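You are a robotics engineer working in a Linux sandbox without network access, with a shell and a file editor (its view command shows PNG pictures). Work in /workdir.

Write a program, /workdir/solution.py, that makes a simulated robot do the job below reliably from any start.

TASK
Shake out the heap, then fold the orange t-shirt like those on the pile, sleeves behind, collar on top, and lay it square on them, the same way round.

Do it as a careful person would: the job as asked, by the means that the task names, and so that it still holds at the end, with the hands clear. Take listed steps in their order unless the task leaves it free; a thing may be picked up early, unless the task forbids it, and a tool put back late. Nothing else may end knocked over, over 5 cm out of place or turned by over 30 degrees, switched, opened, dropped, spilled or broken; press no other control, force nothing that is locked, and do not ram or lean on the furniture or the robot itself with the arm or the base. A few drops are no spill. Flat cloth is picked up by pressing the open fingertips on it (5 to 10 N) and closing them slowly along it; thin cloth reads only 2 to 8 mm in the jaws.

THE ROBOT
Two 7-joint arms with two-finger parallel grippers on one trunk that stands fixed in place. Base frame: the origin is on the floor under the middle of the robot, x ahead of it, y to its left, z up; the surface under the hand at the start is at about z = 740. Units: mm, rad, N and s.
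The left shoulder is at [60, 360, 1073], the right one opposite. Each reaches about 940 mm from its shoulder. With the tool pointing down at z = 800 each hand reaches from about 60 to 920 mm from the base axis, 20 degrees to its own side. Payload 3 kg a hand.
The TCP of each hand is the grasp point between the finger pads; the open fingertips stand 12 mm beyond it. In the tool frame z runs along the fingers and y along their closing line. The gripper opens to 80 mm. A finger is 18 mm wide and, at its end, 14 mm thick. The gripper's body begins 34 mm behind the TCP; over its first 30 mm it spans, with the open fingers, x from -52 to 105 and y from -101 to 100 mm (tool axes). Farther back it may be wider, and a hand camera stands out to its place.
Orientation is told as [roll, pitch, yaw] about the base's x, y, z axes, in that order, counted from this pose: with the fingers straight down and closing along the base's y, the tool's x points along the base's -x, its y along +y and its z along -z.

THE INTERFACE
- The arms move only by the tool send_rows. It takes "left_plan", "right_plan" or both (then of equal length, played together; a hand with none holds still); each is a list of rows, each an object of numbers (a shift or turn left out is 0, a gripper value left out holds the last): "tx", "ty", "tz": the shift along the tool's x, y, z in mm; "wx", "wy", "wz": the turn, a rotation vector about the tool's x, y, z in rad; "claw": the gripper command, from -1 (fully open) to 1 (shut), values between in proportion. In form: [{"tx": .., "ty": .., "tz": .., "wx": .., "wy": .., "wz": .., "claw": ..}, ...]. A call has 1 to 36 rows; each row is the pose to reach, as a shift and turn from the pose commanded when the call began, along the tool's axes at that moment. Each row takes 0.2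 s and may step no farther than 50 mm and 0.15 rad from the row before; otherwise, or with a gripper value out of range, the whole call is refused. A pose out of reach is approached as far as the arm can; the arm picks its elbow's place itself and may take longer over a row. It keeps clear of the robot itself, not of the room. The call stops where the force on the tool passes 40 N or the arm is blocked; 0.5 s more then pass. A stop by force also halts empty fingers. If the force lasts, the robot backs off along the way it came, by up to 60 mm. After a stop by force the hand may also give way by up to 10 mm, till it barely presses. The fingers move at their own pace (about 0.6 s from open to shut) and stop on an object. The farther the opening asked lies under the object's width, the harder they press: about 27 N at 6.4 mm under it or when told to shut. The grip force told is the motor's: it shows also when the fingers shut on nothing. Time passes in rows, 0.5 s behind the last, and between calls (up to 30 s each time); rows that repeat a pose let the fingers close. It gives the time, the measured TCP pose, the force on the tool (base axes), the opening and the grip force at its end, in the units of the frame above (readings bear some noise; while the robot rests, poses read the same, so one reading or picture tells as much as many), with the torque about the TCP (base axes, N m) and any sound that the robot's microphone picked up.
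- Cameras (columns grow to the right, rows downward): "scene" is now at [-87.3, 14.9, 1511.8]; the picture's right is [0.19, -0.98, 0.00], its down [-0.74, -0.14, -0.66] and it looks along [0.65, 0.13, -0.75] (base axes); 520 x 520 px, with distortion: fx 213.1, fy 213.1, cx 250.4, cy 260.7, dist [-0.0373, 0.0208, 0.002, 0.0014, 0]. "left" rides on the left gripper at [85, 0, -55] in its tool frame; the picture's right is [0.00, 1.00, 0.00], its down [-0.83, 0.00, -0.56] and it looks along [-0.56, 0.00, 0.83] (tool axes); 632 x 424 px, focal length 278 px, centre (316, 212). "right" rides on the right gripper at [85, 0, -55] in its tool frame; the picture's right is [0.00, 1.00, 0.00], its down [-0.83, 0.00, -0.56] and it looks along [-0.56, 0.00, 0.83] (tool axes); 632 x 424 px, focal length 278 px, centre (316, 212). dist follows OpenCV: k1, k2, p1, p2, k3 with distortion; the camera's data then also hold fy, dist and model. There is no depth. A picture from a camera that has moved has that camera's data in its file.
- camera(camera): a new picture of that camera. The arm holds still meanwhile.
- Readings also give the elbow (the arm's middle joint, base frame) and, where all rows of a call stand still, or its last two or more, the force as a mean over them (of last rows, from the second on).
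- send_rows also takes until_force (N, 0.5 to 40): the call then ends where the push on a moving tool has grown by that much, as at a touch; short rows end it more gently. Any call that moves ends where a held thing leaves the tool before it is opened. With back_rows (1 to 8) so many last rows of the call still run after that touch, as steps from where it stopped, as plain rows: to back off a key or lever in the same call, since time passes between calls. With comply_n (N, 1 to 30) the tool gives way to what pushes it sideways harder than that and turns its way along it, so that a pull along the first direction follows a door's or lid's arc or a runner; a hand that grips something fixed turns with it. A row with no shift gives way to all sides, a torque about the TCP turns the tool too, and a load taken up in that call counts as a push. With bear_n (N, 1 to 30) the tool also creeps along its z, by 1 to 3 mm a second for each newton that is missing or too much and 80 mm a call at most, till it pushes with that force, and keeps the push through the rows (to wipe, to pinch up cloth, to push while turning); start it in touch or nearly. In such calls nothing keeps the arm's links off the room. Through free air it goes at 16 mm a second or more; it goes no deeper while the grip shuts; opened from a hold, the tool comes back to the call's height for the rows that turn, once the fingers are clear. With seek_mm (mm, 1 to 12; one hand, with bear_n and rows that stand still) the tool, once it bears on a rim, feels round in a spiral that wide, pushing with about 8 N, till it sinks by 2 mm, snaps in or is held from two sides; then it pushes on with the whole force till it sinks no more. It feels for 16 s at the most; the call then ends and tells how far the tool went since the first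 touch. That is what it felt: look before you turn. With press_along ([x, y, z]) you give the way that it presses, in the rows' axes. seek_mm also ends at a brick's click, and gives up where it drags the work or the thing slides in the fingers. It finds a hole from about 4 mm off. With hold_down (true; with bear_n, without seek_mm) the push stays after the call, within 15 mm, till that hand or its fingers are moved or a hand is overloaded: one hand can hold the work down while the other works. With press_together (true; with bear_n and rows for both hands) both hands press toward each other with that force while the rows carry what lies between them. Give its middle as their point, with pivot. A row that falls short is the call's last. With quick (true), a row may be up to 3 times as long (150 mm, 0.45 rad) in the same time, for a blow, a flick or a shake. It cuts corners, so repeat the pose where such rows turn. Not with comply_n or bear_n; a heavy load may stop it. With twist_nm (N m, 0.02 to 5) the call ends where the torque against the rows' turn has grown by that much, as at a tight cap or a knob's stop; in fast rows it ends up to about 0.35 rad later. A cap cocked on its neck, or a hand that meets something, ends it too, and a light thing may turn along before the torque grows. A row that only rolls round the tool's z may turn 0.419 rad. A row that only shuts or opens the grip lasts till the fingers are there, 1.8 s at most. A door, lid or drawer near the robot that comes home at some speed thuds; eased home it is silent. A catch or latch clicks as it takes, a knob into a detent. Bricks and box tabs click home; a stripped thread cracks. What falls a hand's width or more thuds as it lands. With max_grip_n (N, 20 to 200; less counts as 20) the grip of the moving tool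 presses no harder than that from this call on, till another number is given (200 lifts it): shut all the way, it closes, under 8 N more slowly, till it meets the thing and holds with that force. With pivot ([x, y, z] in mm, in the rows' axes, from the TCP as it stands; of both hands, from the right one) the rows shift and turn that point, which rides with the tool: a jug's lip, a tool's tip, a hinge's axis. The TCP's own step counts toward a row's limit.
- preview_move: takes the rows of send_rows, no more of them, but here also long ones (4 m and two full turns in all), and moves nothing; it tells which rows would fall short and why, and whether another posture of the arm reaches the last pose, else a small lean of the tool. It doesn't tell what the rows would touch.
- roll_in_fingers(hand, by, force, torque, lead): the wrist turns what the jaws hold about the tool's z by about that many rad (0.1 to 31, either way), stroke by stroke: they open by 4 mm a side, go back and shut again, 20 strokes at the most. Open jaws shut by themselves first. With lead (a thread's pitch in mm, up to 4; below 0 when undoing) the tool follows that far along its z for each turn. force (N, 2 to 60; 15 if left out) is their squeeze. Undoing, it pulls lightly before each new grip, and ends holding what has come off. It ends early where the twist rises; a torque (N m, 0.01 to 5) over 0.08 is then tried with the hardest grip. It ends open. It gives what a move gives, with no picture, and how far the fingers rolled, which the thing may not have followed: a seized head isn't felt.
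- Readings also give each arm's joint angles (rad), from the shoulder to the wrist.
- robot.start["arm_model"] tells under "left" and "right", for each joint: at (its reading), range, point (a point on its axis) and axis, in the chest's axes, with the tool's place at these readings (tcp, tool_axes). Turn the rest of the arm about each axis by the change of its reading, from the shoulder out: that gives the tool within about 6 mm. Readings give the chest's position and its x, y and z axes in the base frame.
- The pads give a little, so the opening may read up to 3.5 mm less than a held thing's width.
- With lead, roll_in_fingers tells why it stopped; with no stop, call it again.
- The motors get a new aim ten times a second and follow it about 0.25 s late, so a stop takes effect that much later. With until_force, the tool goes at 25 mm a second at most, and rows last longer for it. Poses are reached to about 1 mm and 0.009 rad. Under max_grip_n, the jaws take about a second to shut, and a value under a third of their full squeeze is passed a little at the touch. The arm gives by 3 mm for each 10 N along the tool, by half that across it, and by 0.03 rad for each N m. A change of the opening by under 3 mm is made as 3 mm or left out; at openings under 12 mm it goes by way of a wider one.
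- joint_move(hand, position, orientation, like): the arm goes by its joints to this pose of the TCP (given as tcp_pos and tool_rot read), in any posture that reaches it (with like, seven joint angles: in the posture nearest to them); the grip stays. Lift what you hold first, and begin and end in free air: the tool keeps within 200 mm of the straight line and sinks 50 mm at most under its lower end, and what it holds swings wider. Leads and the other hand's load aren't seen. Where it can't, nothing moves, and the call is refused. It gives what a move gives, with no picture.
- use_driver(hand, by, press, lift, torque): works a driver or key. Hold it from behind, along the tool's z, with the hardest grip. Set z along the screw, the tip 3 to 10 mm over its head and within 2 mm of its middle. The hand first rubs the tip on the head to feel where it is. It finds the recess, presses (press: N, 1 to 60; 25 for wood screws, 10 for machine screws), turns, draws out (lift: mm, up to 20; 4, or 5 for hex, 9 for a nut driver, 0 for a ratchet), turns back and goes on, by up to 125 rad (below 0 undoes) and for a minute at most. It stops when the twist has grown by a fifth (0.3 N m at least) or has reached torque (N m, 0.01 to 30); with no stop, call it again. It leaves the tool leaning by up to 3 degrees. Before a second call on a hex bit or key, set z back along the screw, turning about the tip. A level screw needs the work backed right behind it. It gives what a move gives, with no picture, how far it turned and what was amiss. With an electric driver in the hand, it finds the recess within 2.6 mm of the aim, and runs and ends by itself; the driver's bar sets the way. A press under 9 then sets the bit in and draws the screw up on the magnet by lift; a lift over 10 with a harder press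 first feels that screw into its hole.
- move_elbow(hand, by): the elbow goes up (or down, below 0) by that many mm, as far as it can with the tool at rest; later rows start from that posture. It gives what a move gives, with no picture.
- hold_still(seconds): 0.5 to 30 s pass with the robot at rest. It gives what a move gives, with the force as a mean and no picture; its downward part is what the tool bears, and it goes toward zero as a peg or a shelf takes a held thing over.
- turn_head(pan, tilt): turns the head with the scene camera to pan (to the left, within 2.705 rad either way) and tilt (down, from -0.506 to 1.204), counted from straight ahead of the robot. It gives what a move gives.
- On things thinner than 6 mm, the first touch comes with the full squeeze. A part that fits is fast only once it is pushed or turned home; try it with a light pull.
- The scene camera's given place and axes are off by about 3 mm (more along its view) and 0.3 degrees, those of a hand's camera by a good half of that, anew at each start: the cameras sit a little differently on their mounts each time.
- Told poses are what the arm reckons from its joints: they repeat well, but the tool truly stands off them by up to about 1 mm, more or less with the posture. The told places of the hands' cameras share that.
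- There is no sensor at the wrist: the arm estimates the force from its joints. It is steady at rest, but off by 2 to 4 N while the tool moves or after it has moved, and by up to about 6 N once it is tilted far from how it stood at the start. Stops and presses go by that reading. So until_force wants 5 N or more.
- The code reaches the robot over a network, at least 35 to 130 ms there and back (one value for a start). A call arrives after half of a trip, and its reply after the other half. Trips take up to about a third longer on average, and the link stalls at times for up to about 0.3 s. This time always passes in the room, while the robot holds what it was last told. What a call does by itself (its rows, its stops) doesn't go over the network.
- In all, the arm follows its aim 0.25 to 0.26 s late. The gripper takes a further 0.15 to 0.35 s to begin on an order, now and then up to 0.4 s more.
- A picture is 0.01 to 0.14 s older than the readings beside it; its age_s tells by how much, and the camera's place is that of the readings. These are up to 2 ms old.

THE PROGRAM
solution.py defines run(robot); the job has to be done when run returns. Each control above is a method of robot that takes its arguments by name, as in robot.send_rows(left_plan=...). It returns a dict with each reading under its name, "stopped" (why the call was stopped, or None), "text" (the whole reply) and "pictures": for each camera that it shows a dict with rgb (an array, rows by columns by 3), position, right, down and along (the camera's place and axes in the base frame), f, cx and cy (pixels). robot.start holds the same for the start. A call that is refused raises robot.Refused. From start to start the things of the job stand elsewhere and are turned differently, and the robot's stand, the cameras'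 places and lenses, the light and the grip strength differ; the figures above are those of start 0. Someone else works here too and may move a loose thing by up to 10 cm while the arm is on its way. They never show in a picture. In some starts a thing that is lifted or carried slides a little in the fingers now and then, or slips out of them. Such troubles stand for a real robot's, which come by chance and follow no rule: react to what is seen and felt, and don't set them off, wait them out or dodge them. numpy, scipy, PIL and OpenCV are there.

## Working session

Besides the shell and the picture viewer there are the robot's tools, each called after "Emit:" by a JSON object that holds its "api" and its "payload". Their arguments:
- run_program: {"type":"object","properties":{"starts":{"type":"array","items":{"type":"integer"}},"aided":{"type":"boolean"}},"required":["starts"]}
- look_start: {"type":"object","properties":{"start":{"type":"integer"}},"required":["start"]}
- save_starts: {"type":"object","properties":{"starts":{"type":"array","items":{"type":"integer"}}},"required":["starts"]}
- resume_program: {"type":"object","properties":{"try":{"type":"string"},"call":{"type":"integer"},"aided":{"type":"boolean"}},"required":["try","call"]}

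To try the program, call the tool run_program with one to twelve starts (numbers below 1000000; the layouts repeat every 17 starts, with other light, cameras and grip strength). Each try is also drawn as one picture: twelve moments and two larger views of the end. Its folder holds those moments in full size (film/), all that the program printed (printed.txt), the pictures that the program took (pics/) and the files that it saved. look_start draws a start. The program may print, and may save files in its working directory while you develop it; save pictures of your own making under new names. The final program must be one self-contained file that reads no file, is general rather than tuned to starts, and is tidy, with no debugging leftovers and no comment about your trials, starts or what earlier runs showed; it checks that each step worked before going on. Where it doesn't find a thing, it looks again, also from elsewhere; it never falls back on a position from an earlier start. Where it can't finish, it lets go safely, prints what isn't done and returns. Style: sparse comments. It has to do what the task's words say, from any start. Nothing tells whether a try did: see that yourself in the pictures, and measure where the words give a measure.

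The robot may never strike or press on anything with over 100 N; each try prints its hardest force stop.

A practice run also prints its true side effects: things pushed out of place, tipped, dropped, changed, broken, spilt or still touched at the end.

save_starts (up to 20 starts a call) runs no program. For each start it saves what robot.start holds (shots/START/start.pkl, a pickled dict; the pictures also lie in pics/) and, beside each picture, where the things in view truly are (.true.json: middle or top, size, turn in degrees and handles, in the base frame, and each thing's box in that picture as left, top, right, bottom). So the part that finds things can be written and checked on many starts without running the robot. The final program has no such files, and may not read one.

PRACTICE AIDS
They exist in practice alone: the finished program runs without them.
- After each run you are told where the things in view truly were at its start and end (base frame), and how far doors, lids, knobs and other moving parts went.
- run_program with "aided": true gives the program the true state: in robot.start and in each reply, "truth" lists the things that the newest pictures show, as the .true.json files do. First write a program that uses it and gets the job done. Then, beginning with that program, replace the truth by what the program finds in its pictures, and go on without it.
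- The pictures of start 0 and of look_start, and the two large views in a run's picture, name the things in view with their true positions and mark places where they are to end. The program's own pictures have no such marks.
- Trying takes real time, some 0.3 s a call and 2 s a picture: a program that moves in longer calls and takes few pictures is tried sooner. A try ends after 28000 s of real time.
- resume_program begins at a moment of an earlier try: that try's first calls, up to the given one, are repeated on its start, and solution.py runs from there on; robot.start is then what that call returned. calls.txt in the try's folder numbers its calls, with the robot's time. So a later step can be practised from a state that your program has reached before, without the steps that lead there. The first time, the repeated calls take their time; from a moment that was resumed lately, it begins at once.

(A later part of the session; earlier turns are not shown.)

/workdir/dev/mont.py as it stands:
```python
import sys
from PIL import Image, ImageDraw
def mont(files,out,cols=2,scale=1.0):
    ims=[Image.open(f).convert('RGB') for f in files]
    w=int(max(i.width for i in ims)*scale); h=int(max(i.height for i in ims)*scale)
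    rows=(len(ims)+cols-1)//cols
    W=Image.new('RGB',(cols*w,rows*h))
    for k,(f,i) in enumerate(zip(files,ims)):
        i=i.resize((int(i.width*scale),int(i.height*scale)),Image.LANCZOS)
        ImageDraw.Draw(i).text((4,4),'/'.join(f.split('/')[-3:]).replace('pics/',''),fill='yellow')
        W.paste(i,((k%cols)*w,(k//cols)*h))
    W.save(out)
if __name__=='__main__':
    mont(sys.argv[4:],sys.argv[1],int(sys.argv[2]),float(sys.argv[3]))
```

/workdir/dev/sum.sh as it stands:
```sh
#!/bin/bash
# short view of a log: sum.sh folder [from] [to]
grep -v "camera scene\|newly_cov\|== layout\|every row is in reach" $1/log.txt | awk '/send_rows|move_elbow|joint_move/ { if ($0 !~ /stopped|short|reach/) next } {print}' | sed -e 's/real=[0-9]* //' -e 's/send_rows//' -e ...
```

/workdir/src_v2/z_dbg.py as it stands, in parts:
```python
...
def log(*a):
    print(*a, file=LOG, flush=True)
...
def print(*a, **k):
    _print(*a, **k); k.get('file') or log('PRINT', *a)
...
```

```bash
cd /workdir; cat > dev/folds.sh <<'E'
#!/bin/bash
for r in "$@"; do echo "# $r"; awk '/>> fold_sides/{f=1} />> (stack|shake_out)/{f=0} f&&/== choose|== aligned|fall short|PRINT|>> fold/' $r/log.txt | sed 's/np.float64//g; s/, /,/g' | awk '/choose|PRINT|>>/{if(l)print l; if(n)print "  " n " previews failed"; n=0; print; l=""; next} /fall short/{n++; next} {l=$0} END{print l}' | cut -c1-250 | head -${N:-12}; done
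E
chmod +x dev/folds.sh; dev/folds.sh runs/033_start{63,64,65,67,70,71,72,74,76,78,79}
```

```text
# runs/033_start63
>> fold_sides
== aligned (([801,-17],(-0.012)),'ends',[-426,0],{1: [166,163,163,163,163,164,164,164,166,166,165,175,205,207,206,194,186,178,145,99],-1: [166,165,163,163,163,164,166,166,164,165,165,169,199,229,230,216,202,184,157,107]})
== choose {'left': ([776,141],[-0.01,-0.15],30),'right': ([474,164],[0.26,-0.42],24)}
== aligned (([803,-6],(0.033)),'ends',[-427,0],{1: [90,90,93,94,94,95,94,94,93,94,92,93,92,92,91,92,92,93,94,90],-1: [173,172,169,169,168,167,167,166,165,165,164,165,190,208,229,221,202,187,161,114]})
== choose {'right': ([782,-171],[0.03,-0.15],32),'left': ([479,-200],[0.03,-0.3],20)}
== aligned (([807,-13],(0.016)),'ends',[-429,0],{1: [91,91,93,94,94,94,95,95,95,96,94,92,93,93,93,92,92,92,93,91],-1: [87,89,89,90,90,90,91,91,91,90,90,88,87,87,87,87,86,86,84,81]})
>> fold_in_half
== aligned (([797,-12],(0.013)),'ends',[-416,0],{1: [85,88,88,90,90,91,91,91,90,90,88,88,87,87,87,87,86,88,86,72],-1: [87,86,88,90,90,89,91,91,91,88,88,88,88,87,87,87,85,84,82,76]})
== choose {'left': ([778,49],[-1.56,-0.3],68),'right': ([779,-77],[1.58,-0.3],56)}

# runs/033_start64
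>> fold_sides
== aligned (([781,-101],(0.015)),'ends',[-412,0],{1: [161,161,159,160,160,160,161,161,161,162,164,202,207,209,203,189,182,166,120,61],-1: [165,161,159,158,160,160,161,161,161,161,162,184,197,223,239,219,190,170,130,77]})
== choose {'left': ([752,51],[0.02,-0.15],68),'right': ([448,66],[0.02,-0.3],45)}
== aligned (([783,-96],(0.032)),'ends',[-416,0],{1: [90,90,93,92,92,93,94,94,95,94,92,91,91,92,91,91,92,93,91,68],-1: [167,164,161,161,160,161,161,162,161,161,162,179,193,216,240,225,194,172,133,78]})
== choose {'right': ([761,-255],[0.03,-0.15],31),'left': ([459,-272],[-1.3,-0.42],18)}
== aligned (([787,-107],(0.011)),'ends',[-417,0],{1: [90,92,93,93,93,93,94,94,94,92,92,91,91,91,91,92,92,94,92,68],-1: [100,98,97,95,95,93,91,88,88,86,80,85,91,99,111,100,68,66,64,62]})
PRINT starting over: a side did not fold straight

# runs/033_start65
>> fold_sides
== aligned (([839,17],(-0.004)),'ends',[-422,0],{1: [162,162,162,162,162,162,164,163,163,163,165,207,211,225,237,235,205,161,130,90],-1: [164,162,162,162,162,162,163,163,163,163,163,209,221,235,245,245,217,191,150,100]})
== choose {'left': ([813,171],[-0.0,-0.15],125),'right': ([510,230],[-0.0,-0.3],73)}
== aligned (([843,23],(0.019)),'ends',[-426,0],{1: [95,97,98,98,98,97,97,98,98,96,97,97,96,96,96,97,97,98,98,94],-1: [167,165,164,164,164,163,163,162,164,164,163,201,214,230,240,245,225,203,164,114]})
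== choose {'right': ([819,-137],[0.02,-0.15],36),'left': ([516,-154],[0.29,-0.3],20)}
== aligned (([856,21],(0.024)),'ends',[-439,0],{1: [94,95,97,98,98,99,97,98,98,97,97,96,96,97,97,97,98,96,97,99],-1: [94,95,97,96,96,95,95,94,92,92,89,91,88,90,91,95,98,92,89,85]})
>> fold_in_half
== aligned (([844,21],(0.013)),'ends',[-422,0],{1: [91,93,93,93,94,94,94,92,93,93,91,91,90,90,90,91,91,91,91,83],-1: [91,93,95,95,94,94,92,92,91,89,89,89,88,90,96,98,99,89,87,85]})
== choose {'left': ([825,87],[-1.16,-0.42],32),'right': ([827,-47],[0.92,-0.42],32)}

# runs/033_start67
>> fold_sides
== aligned (([862,12],(0.114)),'ends',[-424,0],{1: [161,158,160,160,160,161,161,162,163,164,165,185,203,209,201,194,186,176,136,90],-1: [163,161,160,160,160,161,161,161,161,161,160,183,192,200,197,189,187,174,148,99]})
== choose {'left': ([818,159],[0.11,-0.15],32),'right': ([514,150],[0.11,-0.3],58)}
== aligned (([864,15],(0.132)),'ends',[-424,0],{1: [92,92,93,94,95,95,94,95,95,95,94,93,93,94,93,93,92,93,93,89],-1: [167,164,162,162,162,162,161,162,161,161,160,160,191,198,196,190,185,176,153,106]})
  27 previews failed
== choose {'right': ([858,-145],[0.67,-0.42],32),'left': ([559,-199],[-0.4,-0.42],32)}
== aligned (([877,14],(0.141)),'ends',[-437,0],{1: [92,93,93,92,93,94,95,95,95,95,94,93,93,92,93,92,93,93,93,93],-1: [80,83,85,86,87,88,89,89,88,89,89,86,85,84,83,84,85,83,80,77]})
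>> fold_in_half
== aligned (([866,16],(0.143)),'ends',[-424,0],{1: [86,86,86,86,87,88,88,88,88,87,88,86,86,87,86,86,87,86,87,81],-1: [80,85,86,88,89,90,90,90,90,89,88,87,85,85,84,84,85,83,79,77]})
PRINT starting over: the shirt cannot be reached where it lies

# runs/033_start70
>> fold_sides
== aligned (([829,-73],(0.022)),'ends',[-416,0],{1: [160,159,159,160,160,160,161,161,162,162,163,173,194,202,203,207,207,186,152,61],-1: [160,160,161,161,160,162,161,161,160,160,159,163,177,182,188,193,199,198,146,90]})
== choose {'left': ([799,79],[0.02,-0.15],18),'right': ([495,112],[0.02,-0.3],73)}
== aligned (([831,-64],(0.057)),'ends',[-420,0],{1: [89,90,89,90,89,91,90,91,90,91,90,89,89,90,91,90,91,90,89,-4],-1: [168,165,164,164,163,164,163,162,161,160,160,159,172,177,184,189,193,197,159,100]})
== choose {'right': ([813,-225],[0.06,-0.15],68),'left': ([511,-256],[-0.74,-0.42],21)}
== aligned (([841,-70],(0.044)),'ends',[-427,0],{1: [90,91,90,90,91,90,91,90,91,90,91,89,88,89,90,91,90,89,86,80],-1: [89,90,89,90,89,88,87,88,88,87,86,83,78,75,74,71,70,68,67,66]})
PRINT starting over: a side did not fold straight

# runs/033_start71
>> fold_sides
== aligned (([859,-2],(0.121)),'ends',[-428,0],{1: [161,160,160,161,162,162,164,164,165,166,166,205,206,208,202,196,186,176,150,102],-1: [165,163,160,160,161,161,161,162,162,163,163,164,196,197,200,195,189,180,154,107]})
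== choose {'left': ([813,147],[0.12,-0.15],10),'right': ([510,134],[0.12,-0.3],27)}
== aligned (([860,11],(0.185)),'ends',[-430,0],{1: [96,98,98,98,97,97,95,94,94,94,94,93,95,95,96,98,98,99,99,96],-1: [174,171,169,168,166,166,165,164,163,163,162,160,186,191,194,192,184,176,162,118]})
  21 previews failed
== choose {'right': ([864,-157],[0.72,-0.42],20),'left': ([568,-223],[-0.35,-0.42],32)}
== aligned (([870,10],(0.192)),'ends',[-438,0],{1: [96,98,99,99,98,97,96,94,94,94,94,94,94,95,97,98,99,100,101,100],-1: [85,86,88,89,88,88,88,88,88,86,86,85,82,81,81,79,79,80,78,76]})
>> fold_in_half
== aligned (([859,13],(0.183)),'ends',[-424,0],{1: [89,91,91,91,90,89,88,86,86,86,85,85,86,86,88,89,89,90,91,83],-1: [86,87,90,90,90,90,91,91,90,89,88,86,85,84,84,83,84,83,81,78]})
PRINT starting over: the shirt cannot be reached where it lies

# runs/033_start72
>> fold_sides
== aligned (([853,-22],(0.006)),'ends',[-390,0],{1: [162,160,160,160,160,160,160,160,162,163,163,207,211,221,227,231,199,176,-28,0],-1: [162,162,160,160,160,160,162,162,162,161,161,177,213,221,225,229,203,184,122,0]})
== choose {'left': ([825,131],[0.01,-0.15],35),'right': ([521,184],[0.01,-0.3],73)}
== aligned (([853,-23],(0.006)),'ends',[-392,0],{1: [94,96,98,100,100,100,100,101,101,101,99,99,97,97,97,98,98,96,-22,0],-1: [162,162,160,160,160,162,162,161,161,161,161,177,213,221,225,229,204,186,124,0]})
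== choose {'right': ([827,-177],[0.01,-0.15],66),'left': ([524,-198],[-0.26,-0.3],23)}
== aligned (([857,-24],(0.003)),'ends',[-388,0],{1: [95,96,98,100,100,100,100,100,100,100,100,98,98,98,98,97,99,97,85,0],-1: [105,104,104,104,104,104,106,106,106,106,104,104,102,102,100,101,97,95,95,0]})
PRINT starting over: a side did not fold straight

# runs/033_start74
>> fold_sides
== aligned (([869,-2],(0.014)),'ends',[-411,0],{1: [158,158,158,159,159,161,161,162,162,162,163,209,215,225,238,228,198,172,131,45],-1: [160,160,160,160,159,159,161,160,160,160,160,165,173,183,190,196,200,188,141,79]})
== choose {'left': ([840,147],[0.01,-0.3],73),'right': ([536,196],[0.01,-0.3],40)}
== aligned (([870,1],(0.03)),'ends',[-410,0],{1: [101,101,102,100,101,99,100,101,99,100,98,97,98,98,99,101,102,103,101,-26],-1: [164,161,161,160,161,161,160,160,161,160,160,161,171,180,187,193,198,192,149,74]})
  1 previews failed
== choose {'right': ([847,-155],[0.03,-0.3],73),'left': ([545,-188],[-0.5,-0.42],32)}
== aligned (([883,-1],(0.028)),'ends',[-426,0],{1: [99,100,100,101,101,100,100,101,100,100,99,99,98,98,99,100,100,103,101,96],-1: [83,85,86,85,85,86,86,85,85,84,84,83,82,84,81,83,82,82,81,82]})
>> fold_in_half
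== aligned (([873,4],(0.024)),'ends',[-411,0],{1: [87,90,90,91,91,90,90,89,89,90,88,87,87,88,88,89,91,92,90,-36],-1: [89,90,90,89,91,90,90,89,89,88,88,87,89,88,88,88,87,87,88,86]})
== choose {'left': ([854,69],[-0.88,-0.42],32),'right': ([857,-61],[0.8,-0.42],32)}
PRINT trying again: stopped in row 11 (left hand): the force on the tool passed its limit at 54 N (the readings are from after the stop) (hand on the other arm); the commanded pose is now the measured one
== aligned (([677,12],(0.185)),'ends',[-225,0],{1: [84,86,87,92,97,100,104,108,102,0,-18,0,0,0,0,0,0,0,0,0],-1: [100,99,97,95,83,80,76,72,71,67,59,0,0,0,0,0,0,0,0,0]})
# runs/033_start76
>> fold_sides
== aligned (([862,-23],(-0.026)),'ends',[-420,0],{1: [165,161,162,160,159,159,158,160,159,159,160,203,205,211,206,190,185,171,142,78],-1: [161,160,160,159,159,160,160,161,159,160,162,209,225,236,250,243,213,180,128,87]})
== choose {'left': ([839,135],[-0.03,-0.15],24),'right': ([536,158],[-0.03,-0.3],73)}
== aligned (([867,-19],(-0.009)),'ends',[-424,0],{1: [90,90,90,91,91,91,91,91,90,90,90,90,88,89,89,91,91,91,93,86],-1: [164,162,161,161,161,161,159,159,160,160,160,202,216,231,243,249,219,191,147,94]})
  1 previews failed
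== choose {'right': ([839,-175],[-0.01,-0.15],62),'left': ([535,-186],[-0.81,-0.3],27)}
== aligned (([876,-26],(-0.016)),'ends',[-434,0],{1: [89,91,90,92,92,91,91,91,90,90,90,89,89,89,90,90,92,91,93,95],-1: [87,90,90,90,93,95,95,95,96,94,94,93,93,99,112,110,94,95,93,83]})
PRINT starting over: a side did not fold straight

# runs/033_start78
>> fold_sides
== aligned (([847,-28],(-0.019)),'ends',[-427,0],{1: [163,163,162,162,161,161,161,162,162,164,165,167,202,208,208,193,191,181,154,102],-1: [163,164,162,162,163,161,163,164,162,163,163,207,220,236,251,241,217,194,162,108]})
== choose {'left': ([823,127],[-0.02,-0.15],37),'right': ([520,156],[-0.02,-0.3],73)}
== aligned (([851,-24],(0.0)),'ends',[-432,0],{1: [89,91,91,93,91,91,91,91,91,91,91,89,89,89,89,91,91,93,93,91],-1: [165,165,163,163,163,163,163,163,163,163,163,163,213,225,245,245,227,201,173,123]})
  3 previews failed
== choose {'right': ([824,-181],[0.0,-0.15],52),'left': ([521,-210],[0.0,-0.42],25)}
== aligned (([859,-27],(-0.002)),'ends',[-437,0],{1: [90,92,91,91,91,91,91,91,91,91,91,89,89,89,91,91,91,93,93,93],-1: [98,98,99,99,99,99,99,97,97,97,95,95,95,95,95,95,95,95,93,91]})
>> fold_in_half
== aligned (([850,-30],(-0.009)),'ends',[-427,0],{1: [89,91,93,93,92,92,92,92,92,92,89,89,89,89,89,91,90,92,92,88],-1: [93,91,91,91,92,92,92,92,92,90,91,91,91,89,89,89,92,90,88,86]})
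== choose {'left': ([832,37],[-0.91,-0.42],32),'right': ([831,-99],[1.03,-0.3],73)}

# runs/033_start79
>> fold_sides
== aligned (([776,37],(-0.023)),'ends',[-419,0],{1: [163,161,162,162,161,161,160,162,161,161,161,158,165,171,175,178,184,181,149,100],-1: [161,162,162,160,161,161,162,160,161,161,162,204,209,213,219,214,196,173,113,64]})
== choose {'left': ([753,191],[-0.02,-0.15],32),'right': ([450,210],[-0.02,-0.3],44)}
== aligned (([778,41],(-0.017)),'ends',[-420,0],{1: [96,99,101,101,100,100,102,103,103,103,100,100,100,99,99,99,98,98,98,95],-1: [162,163,161,161,162,162,160,161,161,161,162,204,208,213,219,213,198,176,114,69]})
== choose {'right': ([749,-113],[-0.02,-0.15],81),'left': ([445,-150],[-0.02,-0.3],26)}
== aligned (([782,40],(-0.016)),'ends',[-422,0],{1: [96,98,100,101,101,101,102,102,102,101,101,99,100,100,100,99,99,99,96,96],-1: [96,96,95,97,97,98,96,96,95,95,95,95,92,92,90,91,91,89,90,70]})
>> fold_in_half
== aligned (([774,40],(-0.025)),'ends',[-410,0],{1: [93,94,96,95,95,96,96,97,97,94,94,93,93,92,92,91,91,90,90,73],-1: [93,94,94,95,95,96,96,95,95,96,94,93,93,92,92,93,92,90,82,49]})
== choose {'left': ([758,109],[-1.6,-0.3],73),'right': ([754,-29],[1.55,-0.3],73)}
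```

```bash
cd /workdir; cat > dev/after.py <<'E'
# after.py run marker [k]: path of the k-th left picture after the log marker
import sys,glob
def after(run,marker,k=0,occ=0):
    n=0;seen=-1;hit=None
    for l in open(run+'/log.txt'):
        if marker in l: 
            seen+=1
            if seen==occ and hit is None: hit=n
        if ' camera left' in l[:20]: n+=1
    if hit is None: return None
    fs=sorted(glob.glob(run+'/pics/*left.png'))[1:]
    return fs[hit+k] if 0<=hit+k<len(fs) else None
if __name__=='__main__':
    print(*[f for r in sys.argv[3:] for k in sys.argv[2].split(',') for f in [after(r,sys.argv[1],int(k))] if f])
E
python3 dev/tv.py v/a.png 5 0.52 330,930,-350,150 $(python3 dev/after.py ">> fold_sides" 0,1 runs/033_start{64,70,72,76,79});  python3 dev/fin.py v/b.png 4 runs/033_start{63,65,78}:-6,-5,-3,-1; python3 dev/mont.py v/c.png 3 0.6 $(python3 dev/after.py ">> lay_on_pile" -1,0,1 runs/033_start{63,65,78,79})
```

```text
(no output)
```

View /workdir/v/a.png

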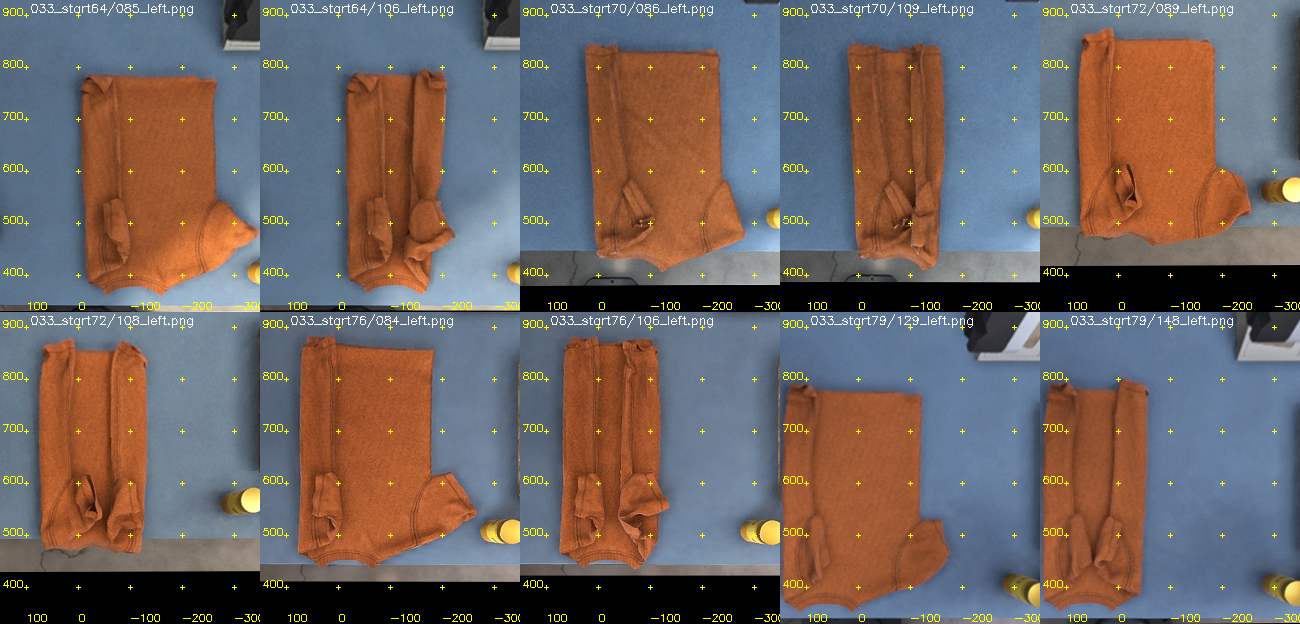

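View /workdir/v/b.png

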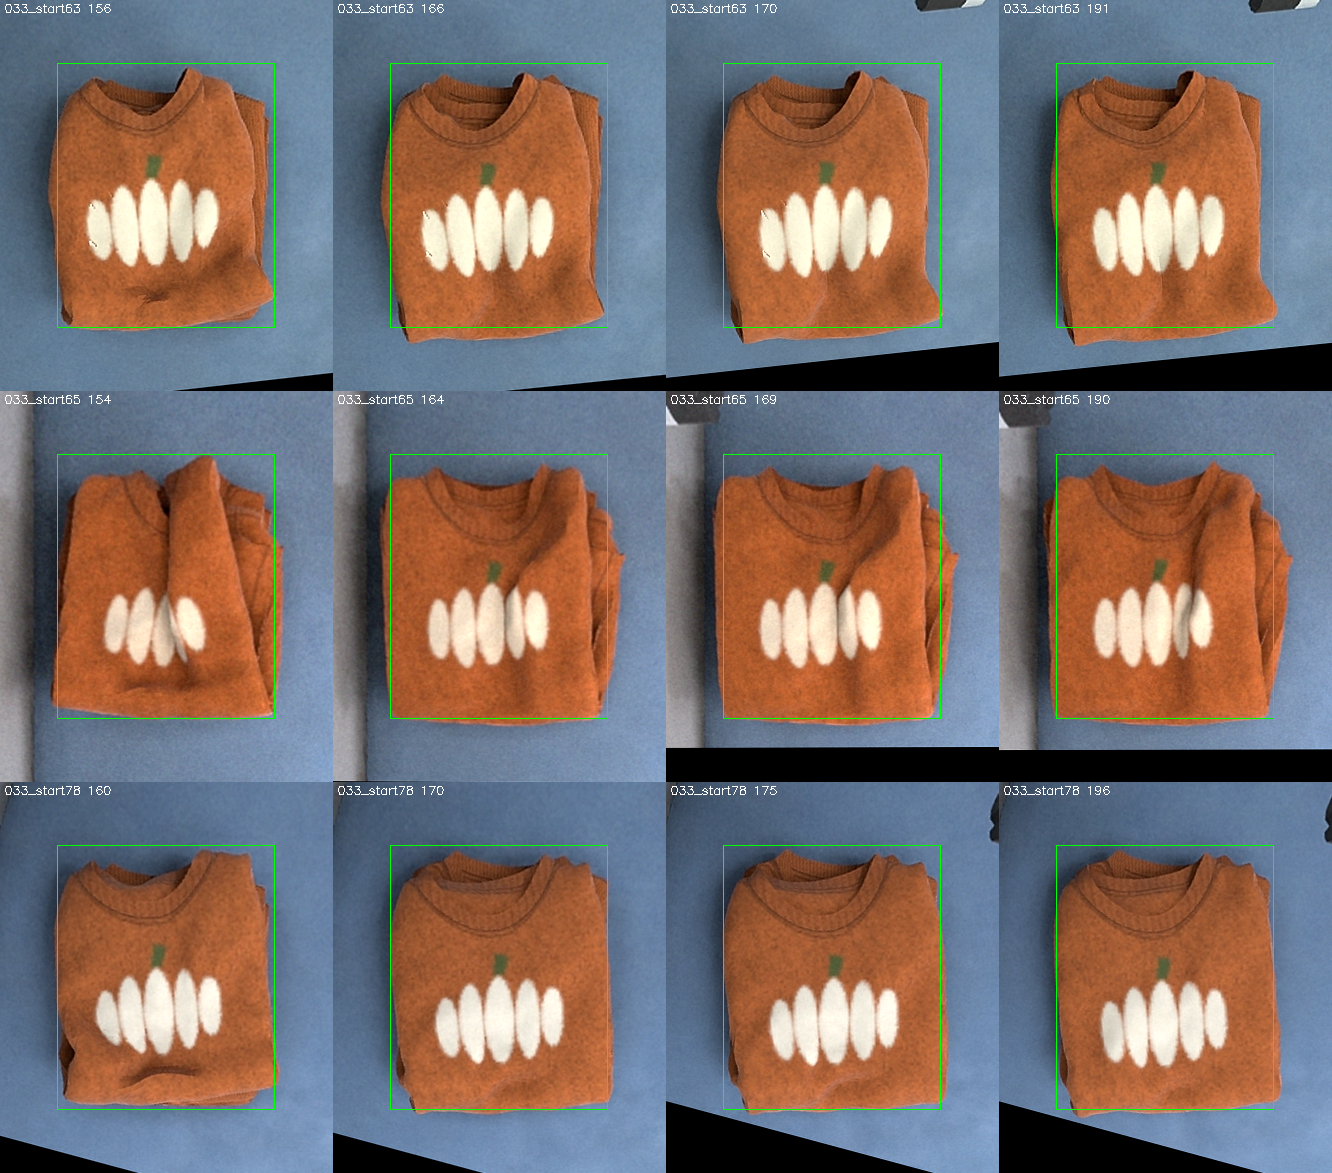

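View /workdir/v/c.png

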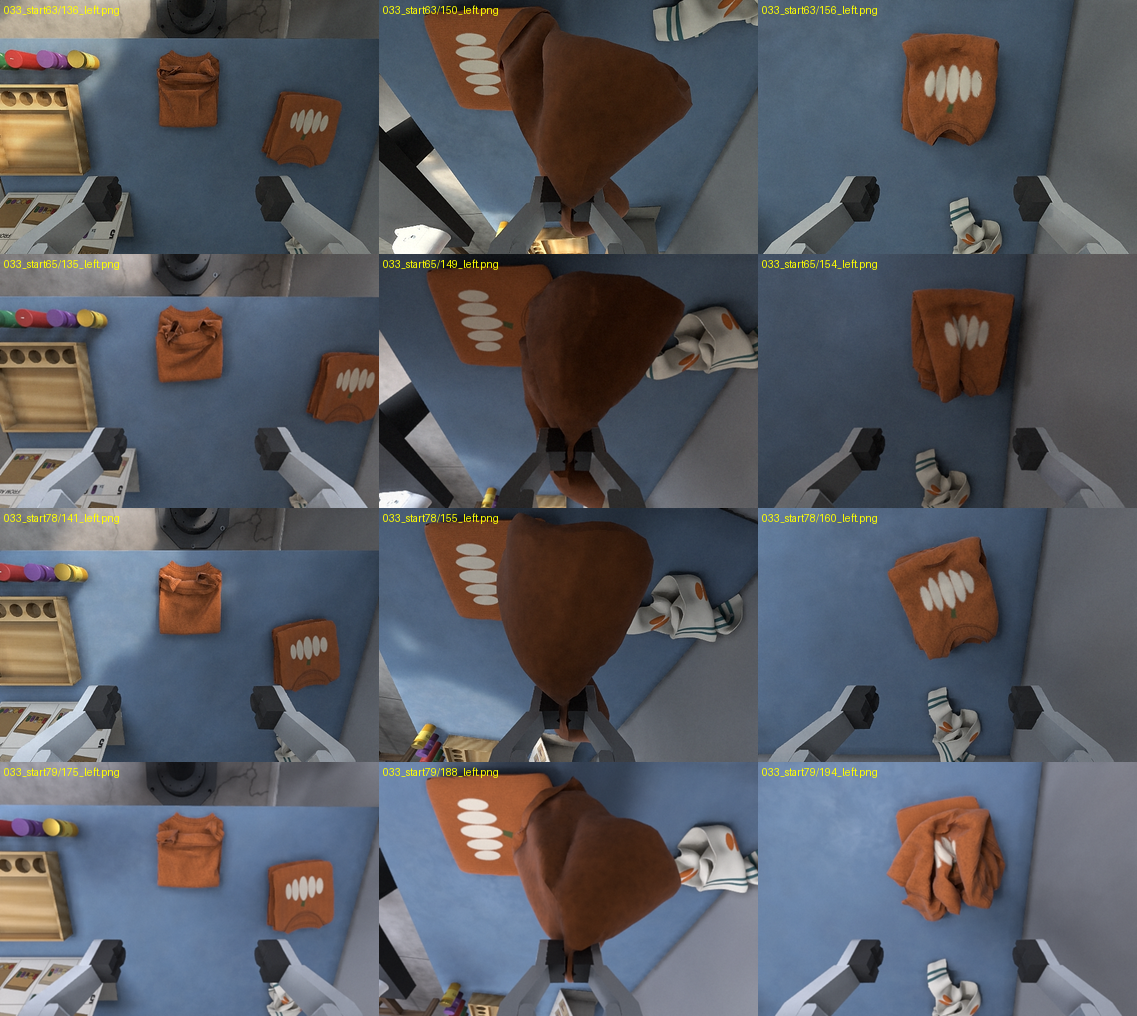

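```bash
cd /workdir; f() { sed 's/real=[0-9]* //; s/, /,/g; s/np.float64//g; s/send_rows//' | grep -v "camera scene\|newly"; }; grep -A14 ">> lift_folded" runs/033_start79/log.txt | f | tail -6 | sed 's/ r:\[.*q-\?[0-9]\.[0-9]//' | cut -c1-200; grep -A9 ">> lay_on_pile" runs/033_start79/log.txt | f | sed 's/ r:\[.*q-\?[0-9]\.[0-9]//'| cut -c1-200; echo; grep -B4 -m2 "PRINT trying" runs/033_start67/log.txt | f | cut -c1-330; echo;  grep -B3 -m1 "PRINT trying again: a hand" runs/033_start74/log.txt | f | cut -c1-330; echo; W=250 dev/sum.sh runs/033_start66 14 60 | grep "aligned\|>>\|ready" | head -24; for s in 63 65 78; do grep "camera left" runs/033_start$s/log.txt | tail -6 | awk '{printf "%s ", $NF}'; echo; done
```

```text
149   t=293.1 l:[559,44,870] y-1.60 p-0.00 w39.8 g0 Fz0 Ey320 q0.6 
151   t=294.6 l:[560,45,794] y-1.60 p-0.00 w39.8 g0 Fz-1 Ey309 q0.5 
152  {'until_force': 13} t=296.4 l:[560,45,764] y-1.60 p0.00 w39.8 g0 Fz-0 Ey302 q0.5 
153  {'bear_n': 11} t=297.6 l:[561,44,756] y-1.60 p-0.00 w40.1 g1 Fz12 Ey301 q0.5 
154  {'bear_n': 11,'max_grip_n': 60} t=299.3 l:[544,44,757] y-1.60 p-0.00 w8.2 g11 Fz12 Ey298 q0.4 
155  {'bear_n': 11} t=300.5 l:[543,44,757] y-1.60 p-0.00 w8.2 g11 Fz12 Ey298 q0.4 
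>> lay_on_pile
158   t=307.8 l:[734,423,1031] y-1.36 p0.00 w4.7 g44 Fz-1 Ey419 q0.4 
159 camera left own [[720,505,828],[711,349,809],[803,377,802],[692,434,892]] neck [673,400,845] open 0.13 top 1035.0
== motif ([0,0],-2.92) 1
160   t=311.7 l:[544,383,810] y-1.35 p0.00 w4.7 g44 Fz1 Ey412 q0.3 
161   t=312.9 l:[544,383,810] y-1.35 p0.00 w35.8 g0 Fz-1 Ey412 q0.3 
162   t=314.0 l:[544,382,895] y-1.35 p-0.00 w35.8 g0 Fz-1 Ey384 q0.5 
163   t=317.0 l:[654,397,1059] y-0.00 p0.35 w80.0 g0 Fz-1 Ey401 q0.4 
164 camera left own [[678,496,746],[701,338,783],[760,356,763],[649,436,791]] neck [660,400,783] open 0.28 top 858.0
== motif None 0

== layout (([855,10],0.1),'edge',348.0,'wall',538.0)
   preview {'l': [-2.74,0.42],'r': [0.14,0.0]} every row is in reach
== choose {'left': ([848,77],[-2.74,0.42],91),'right': ([471,-84],[0.14,0.0],20)}
96   t=188.5 l:[666,12,1148] y-0.67 p0.21 w44.8 g0 Fz-0 Ey210 q0.2 r:[447,-274,1062] y0.04 p0.00 w45.0 g0 Fz-1 Ey-360 q0.1  left hand out of reach,approached as far as the arm can: row 6 (row 6: the arm is stretched; short by 6.0 mm and 0.052 rad)
PRINT trying again: a hand fell short of its goal
--
== layout (([855,10],0.1),'edge',348.0,'wall',538.0)
   preview {'l': [-2.74,0.42],'r': [0.14,0.0]} every row is in reach
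== choose {'left': ([848,77],[-2.74,0.42],91),'right': ([471,-84],[0.14,0.0],20)}
106   t=203.5 l:[663,11,1150] y-0.64 p0.21 w44.8 g0 Fz1 Ey216 q0.3 r:[448,-273,1062] y0.03 p0.00 w45.0 g0 Fz1 Ey-359 q0.1  left hand out of reach,approached as far as the arm can: row 6 (row 6: the arm is stretched; short by 10.0 mm and 0.087 rad)
PRINT trying again: a hand fell short of its goal

126  {'quick': True} t=236.8 l:[599,70,1255] y-1.58 p0.00 w7.6 g28 Fz1 Ey370 q1.4 r:[600,-71,1255] y1.58 p0.00 w7.2 g12 Fz-0 Ey-302 q0.3 
== layout (([863,0],0.0),'edge',496.0,'wall',588.0)
127   t=239.6 l:[885,71,1108] y-1.57 p-0.16 w7.6 g28 Fz-0 Ey256 q0.9 r:[888,-72,1108] y1.57 p-0.17 w6.8 g10 Fz0 Ey-256 q0.2  left hand out of reach,approached as far as the arm can: row 8 (row 8: the arm is stretched; short by 19.0 mm and 0.035 rad) right hand out of reach,approached as far as the arm can: row 8 (row 8: the arm 
PRINT trying again: a hand fell short of its goal

>> spread_by_tips
>> spread_by_hem
>> spread_by_tips
>> spread_by_hem
>> turn_over
>> spread_by_hem
== aligned (([843,-59],(-0.108)),'ends',[-384,0],{1: [168,158,152,147,148,148,148,149,147,147,183,197,206,214,213,193,178,148,31,0],-1: [146,150,154,156,159,161,161,163,163,163,196,204,210,214,218,216,172,148,-1,0]})
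== lies_ready False
>> spread_by_tips
836.0 825.0 825.0 825.0 816.0 816.0 
839.0 824.0 824.0 824.0 816.0 816.0 
837.0 819.0 819.0 819.0 812.0 812.0 
```

```bash
cd /workdir; ls; cat mk.sh; wc -l src/*.py; cat src/a_head.py src/b_vision.py
```

```text
__pycache__
dev
final.py
mk.sh
pics
runs
shots
solution.py
src
src_v1
src_v2
start0
v
#!/bin/bash
cd /workdir; cat src/a_head.py src/b_vision.py src/c_arms.py src/d_plan.py src/e_job.py > final.py
cat final.py src/z_dbg.py "$@" > solution.py; python3 -m py_compile solution.py && python3 -m pyflakes final.py 2>/dev/null; wc -l final.py
   60 src/a_head.py
  251 src/b_vision.py
  146 src/c_arms.py
  102 src/d_plan.py
  572 src/e_job.py
   71 src/z_dbg.py
 1202 total
"""Shake out a heaped T-shirt, fold it like those on the pile and lay it on them."""
import contextlib
import functools
import itertools
import math
from typing import NamedTuple

import cv2
import numpy as np
from scipy import ndimage
from scipy.spatial.transform import Rotation

HANDS = ("left", "right")
SIDE = {"left": 1, "right": -1}
TABLE = 740.0
QUARTER = math.pi / 2

# The garment lying flat: width of the body, and length from the hem to the collar's tips.
BODY, LENGTH = 320.0, 422.0


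class Setback(Exception):
    """A step did not work; the job can go on from a new look."""


class OutOfReach(Setback):
    """No grip was found for a step; nothing has been moved."""


class Lost(Setback):
    """The shirt is not to be seen beside the pile."""


def unit(angle):
    return np.array([math.cos(angle), math.sin(angle)])


def heading(v):
    return math.atan2(v[1], v[0])


def wrap(angle, period=2 * math.pi):
    return (angle + period / 2) % period - period / 2


class Frame(NamedTuple):
    """Axes on the table: u runs along the angle, v to its left."""
    origin: np.ndarray
    angle: float

    @property
    def axes(self):
        return np.array([unit(self.angle), unit(self.angle + QUARTER)])

    def at(self, u, v=0.0):
        return self.origin + np.stack(np.broadcast_arrays(u, v), -1) @ self.axes

    def local(self, points):
        return (points - self.origin) @ self.axes.T


# ---------------------------------------------------------------- seeing

CELL = 2.0
CORNER = np.array([150.0, -650.0])
GRID = CORNER + CELL * np.stack(np.mgrid[:550, :800], -1)
ORANGE = np.array([0.56, -0.5])  # log(red / green), log(blue / green)


def sample(layer, points):
    index = np.rint((np.asarray(points) - CORNER) / CELL).astype(int)
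    return layer[np.clip(index[..., 0], 0, layer.shape[0] - 1), np.clip(index[..., 1], 0, layer.shape[1] - 1)]


def disc(radius):
    size = 2 * round(radius / CELL) + 1
    return cv2.getStructuringElement(cv2.MORPH_ELLIPSE, (size, size))


def morph(mask, operation, radius):
    return cv2.morphologyEx(mask.astype(np.uint8), operation, disc(radius)) > 0


def blobs(mask, least_area):
    labels, count = ndimage.label(mask)
    areas = np.bincount(labels.ravel(), minlength=count + 1)[1:] * CELL ** 2
    return [labels == k + 1 for k in np.argsort(-areas) if areas[k] >= least_area]


def hull_mask(points):
    cells = np.rint((points - CORNER) / CELL).astype(np.int32)[:, ::-1]
    return cv2.fillConvexPoly(np.zeros(GRID.shape[:2], np.uint8), cv2.convexHull(cells.copy()), 1) > 0


def distance_from(mask):
    """Distance from a region, negative inside it."""
    outside, inside = (cv2.distanceTransform(m.astype(np.uint8), cv2.DIST_L2, 5) for m in (~mask, mask))
    return CELL * (outside - inside)


def is_orange(tint):
    red, blue = tint[..., 0], tint[..., 1]
    return (red > 0.39) & (blue < -0.2) & (blue > -0.3 - 1.1 * red)


def colours(picture):
    """Per pixel: the tint, with the camera's colour cast taken out, and the brightness of blue."""
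    rgb = cv2.GaussianBlur(picture["rgb"].astype(np.float32), (0, 0), 0.8)
    level = np.log(rgb + 3)
    tint = level[..., [0, 2]] - level[..., [1]]
    cloth = is_orange(tint)
    if cloth.sum() > 500:
        tint -= np.clip(np.median(tint[cloth], 0) - ORANGE, -0.13, 0.13)
    return np.dstack([tint, rgb[..., 2]])


def newly_covered(before, after):
    """The pixels of a fixed camera that showed bare table and now show cloth."""
    old = colours(before)
    bare = old[..., 0] - old[..., 1] < -0.22
    return int(ndimage.binary_opening(bare & is_orange(colours(after)), np.ones((2, 2))).sum())


class View:
    """A hand camera's picture, seen from above on a level plane at height z."""

    def __init__(self, picture, z, opened=True):
        self.picture, self.z = picture, z
        self.eye = np.asarray(picture["position"], float)
        rays = np.dstack([GRID, np.full(GRID.shape[:2], z)]) - self.eye
        depth = np.maximum(rays @ picture["along"], 1e-3)
        a, b = rays @ picture["right"] / depth, rays @ picture["down"] / depth
        column, row = picture["cx"] + picture["f"] * a, picture["cy"] + picture["f"] * b
        rows, columns = picture["rgb"].shape[:2]
        fingers = (b > 0.25) & (np.abs(a) > 0.32) & (np.abs(a) < 0.32 + 1.2 * b) & opened
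        self.seen = (column > 1) & (column < columns - 2) & (row > 1) & (row < rows - 2) & ~fingers
        layers = cv2.remap(colours(picture), column.astype(np.float32), row.astype(np.float32), cv2.INTER_LINEAR)
        self.tint, self.blue = layers[..., :2], layers[..., 2]
        self.warmth = self.tint[..., 0] - self.tint[..., 1]
        sure = morph(self.seen & is_orange(self.tint), cv2.MORPH_OPEN, 2)
        self.cloth = sure | (morph(sure, cv2.MORPH_DILATE, 4) & self.seen & (self.warmth > 0.35))
        self.filled = ndimage.binary_fill_holes(self.cloth)

    def cast(self, points, z):
        """Where points at height z appear on this view's plane."""
        return self.eye[:2] + (points - self.eye[:2]) * (self.eye[2] - self.z) / (self.eye[2] - z)

    def pale(self):
        if not self.cloth.any():
            return self.cloth
        return self.seen & (self.blue > 2.0 * np.median(self.blue[self.cloth])) & (self.warmth > -0.2) & ~self.cloth

    def motifs(self):
        """Frames of the pale prints that lie wholly on orange cloth; u is across the print's longer side."""
        found = []
        for blob in blobs(morph(self.pale() & self.filled, cv2.MORPH_CLOSE, 8), 3000):
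            points = GRID[blob]
            spread, axes = np.linalg.eigh(np.cov(points.T))
            if spread[1] < 50 ** 2 and 1.3 < spread[1] / spread[0] < 5:
                found.append(Frame(points.mean(0), heading(axes[:, 0])))
        return found

    def table(self, probe):
        """The connected surface that has the colour prevailing in the probe region."""
        bare = self.seen & ~self.filled
        if not (bare & probe).any():
            return np.zeros_like(bare)
        usual = np.median(self.tint[bare & probe], 0)
        alike = np.linalg.norm(cv2.GaussianBlur(self.tint.copy(), (0, 0), 1.5) - usual, axis=-1) < 0.19
        return morph(bare & alike, cv2.MORPH_OPEN, 6)


def nearest(frames, point, limit):
    close = [frame for frame in frames if np.linalg.norm(frame.origin - point) < limit]
    return min(close, key=lambda frame: np.linalg.norm(frame.origin - point), default=None)


def extents(points, stations, half=4.0):
    """Least and greatest v of local points in bands around the stations on u; nan where there are none."""
    out = np.full((len(stations), 2), np.nan)
    for k, u in enumerate(stations):
        band = points[np.abs(points[:, 0] - u) <= half, 1]
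        if len(band):
            out[k] = band.min() - CELL / 2, band.max() + CELL / 2
    return out[:, 0], out[:, 1]


class Pile(NamedTuple):
    """The stack of folded shirts; the frame is at its middle and u points to the collar."""
    frame: Frame
    width: float
    length: float
    top: float
    motif: float

    def corners(self, margin=0.0):
        u, v = self.length / 2 + margin, self.width / 2 + margin
        return self.frame.at(np.array([u, u, -u, -u]), np.array([v, -v, -v, v]))

    def silhouette(self, view, margin):
        return hull_mask(np.vstack([view.cast(self.corners(margin), z) for z in (TABLE, self.top)]))

    def moved_to(self, motif):
        angle = self.frame.angle + wrap(motif.angle - self.frame.angle, math.pi)
        return self._replace(frame=Frame(motif.origin - self.motif * unit(angle), angle))


def folded_shirt(picture, motif, top):
    """The folded shirt round a print, from a picture taken above it; None if there is no such shape."""
    rim = View(picture, top - 16)
    blob = next((b for b in blobs(rim.filled, 15000) if sample(b, motif.origin)), None)
    if blob is None:
        return None
    steps = np.arange(0.0, 220.0)

    def reach(u, v, du, dv):
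        inside = sample(blob, motif.at(np.asarray(u)[..., None] + du * steps, np.asarray(v)[..., None] + dv * steps))
        return np.where(inside.all(-1), steps[-1], inside.argmin(-1))

    lanes = np.linspace(-60, 60, 13)
    ahead, behind = reach(0.0, lanes, 1, 0), reach(0.0, lanes, -1, 0)
    if np.median(behind) > np.median(ahead):
        return folded_shirt(picture, motif._replace(angle=wrap(motif.angle + math.pi)), top)
    front, back = np.percentile(ahead, 85) + 4, np.median(behind)
    left, right = (np.percentile(reach(np.linspace(-40, 100, 15), 0.0, 0, s), 40) for s in (1, -1))
    width, length = min(left + right, 2 * min(left, right) + 10) + 4, front + back
    if not (0.45 * BODY < width < 0.75 * BODY and 0.4 * LENGTH < length < 0.65 * LENGTH):
        return None
    return Pile(Frame(motif.at((front - back) / 2), motif.angle), width, length, top, (back - front) / 2)


def height_by_parallax(first, second):
    """The height of a point, from (view, place on its plane) in two views."""
    (a, p), (b, q) = first, second
    slope_a, slope_b = (p - a.eye[:2]) / (a.z - a.eye[2]), (q - b.eye[:2]) / (b.z - b.eye[2])
    gap = (p - slope_a * a.z) - (q - slope_b * b.z)
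    return float(-gap @ (slope_a - slope_b) / np.sum((slope_a - slope_b) ** 2))


class Shape:
    """The outline of the loose shirt."""

    def __init__(self, mask, view):
        self.mask = mask
        self.points = GRID[mask & ~morph(mask, cv2.MORPH_ERODE, 2)]
        self.centre = GRID[mask].mean(0)
        self.printed = (view.pale() & mask).sum() * CELL ** 2 > 1200
        hull = cv2.convexHull(self.points.astype(np.float32))
        self.tips = cv2.approxPolyDP(hull, 5, True)[:, 0].astype(float)

    def inset(self, tip, depth):
        """The point about that deep in the cloth behind a tip."""
        cloth = GRID[self.mask]
        near = cloth[np.linalg.norm(cloth - tip, axis=1) < 1.6 * depth].mean(0)
        return tip + depth * (near - tip) / np.linalg.norm(near - tip)

    def edge(self, frame, lanes):
        """How far the cloth reaches along u, in lanes that lie to the left of the frame's u axis by that much."""
        return extents(frame.local(self.points)[:, ::-1], lanes)[1]

    def hems(self):
        """Frames at the straight edges of the body's width between square corners, the best first; u points out."""
        found = []
        for angle in np.radians(np.arange(-180, 180, 2)):
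            frame = Frame(self.centre, angle)
            frame = Frame(frame.at(frame.local(self.points)[:, 0].max()), angle)
            reach = self.sides(frame, [-40, -65, -90, -115])
            width, middle = np.mean(reach[1] + reach[-1]), np.mean(reach[1] - reach[-1]) / 2
            if not 0.82 * BODY < width < 1.08 * BODY:
                continue
            edge = self.edge(frame, middle + np.linspace(-0.42, 0.42, 10) * width)
            flaws = np.abs(np.r_[edge - np.median(edge), reach[1] - middle - width / 2, reach[-1] + middle - width / 2])
            if np.all(flaws < 20):
                found.append((flaws.mean() + 0.1 * abs(width - BODY), Frame(frame.at(np.median(edge), middle), angle)))
        return [frame for _, frame in sorted(found, key=lambda hem: hem[0])]

    def corners(self, frame, inset):
        """The points that far inside the two corners of the edge at the frame."""
        lanes = [s * (reach[0] - inset) for s, reach in self.sides(frame, [-35]).items()]
        return frame.at(self.edge(frame, lanes) - inset, lanes)

    def sides(self, frame, stations):
        """How far the cloth reaches to the left (key 1) and to the right (key -1) of the frame's u axis."""
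        low, high = extents(frame.local(self.points), stations)
        return {1: high, -1: -low}

    def ends(self, frame):
        """Least and greatest u near the frame's axis."""
        low, high = extents(frame.local(self.points)[:, ::-1], np.linspace(-65, 65, 11))
        if np.isnan(high).sum() > 5:
            raise Setback("the shirt is not where it was left")
        return np.nanpercentile(low, 15), np.nanmedian(high)

    def aligned(self, frame, depth, side=0, half=0.0):
        """The frame, set on the end that u points to and on the middle line of the cloth behind it.

        With a side, that line is taken to run half a width from this side's edge.
        """
        stations = np.linspace(-25, -depth, 12)
        frame = Frame(frame.at(0.0, frame.local(self.centre)[1]), frame.angle)
        for _ in range(3):
            frame = Frame(frame.at(self.ends(frame)[1]), frame.angle)
            reach = self.sides(frame, stations)
            line = side * (reach[side] - half) if side else (reach[1] - reach[-1]) / 2
            good = np.isfinite(line)
            if good.sum() < 7:
                raise Setback("the shirt has lost its shape")
            slope, offset = np.polyfit(stations[good], line[good], 1)
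            frame = Frame(frame.at(0.0, offset), frame.angle + math.atan(slope))
        return frame
```

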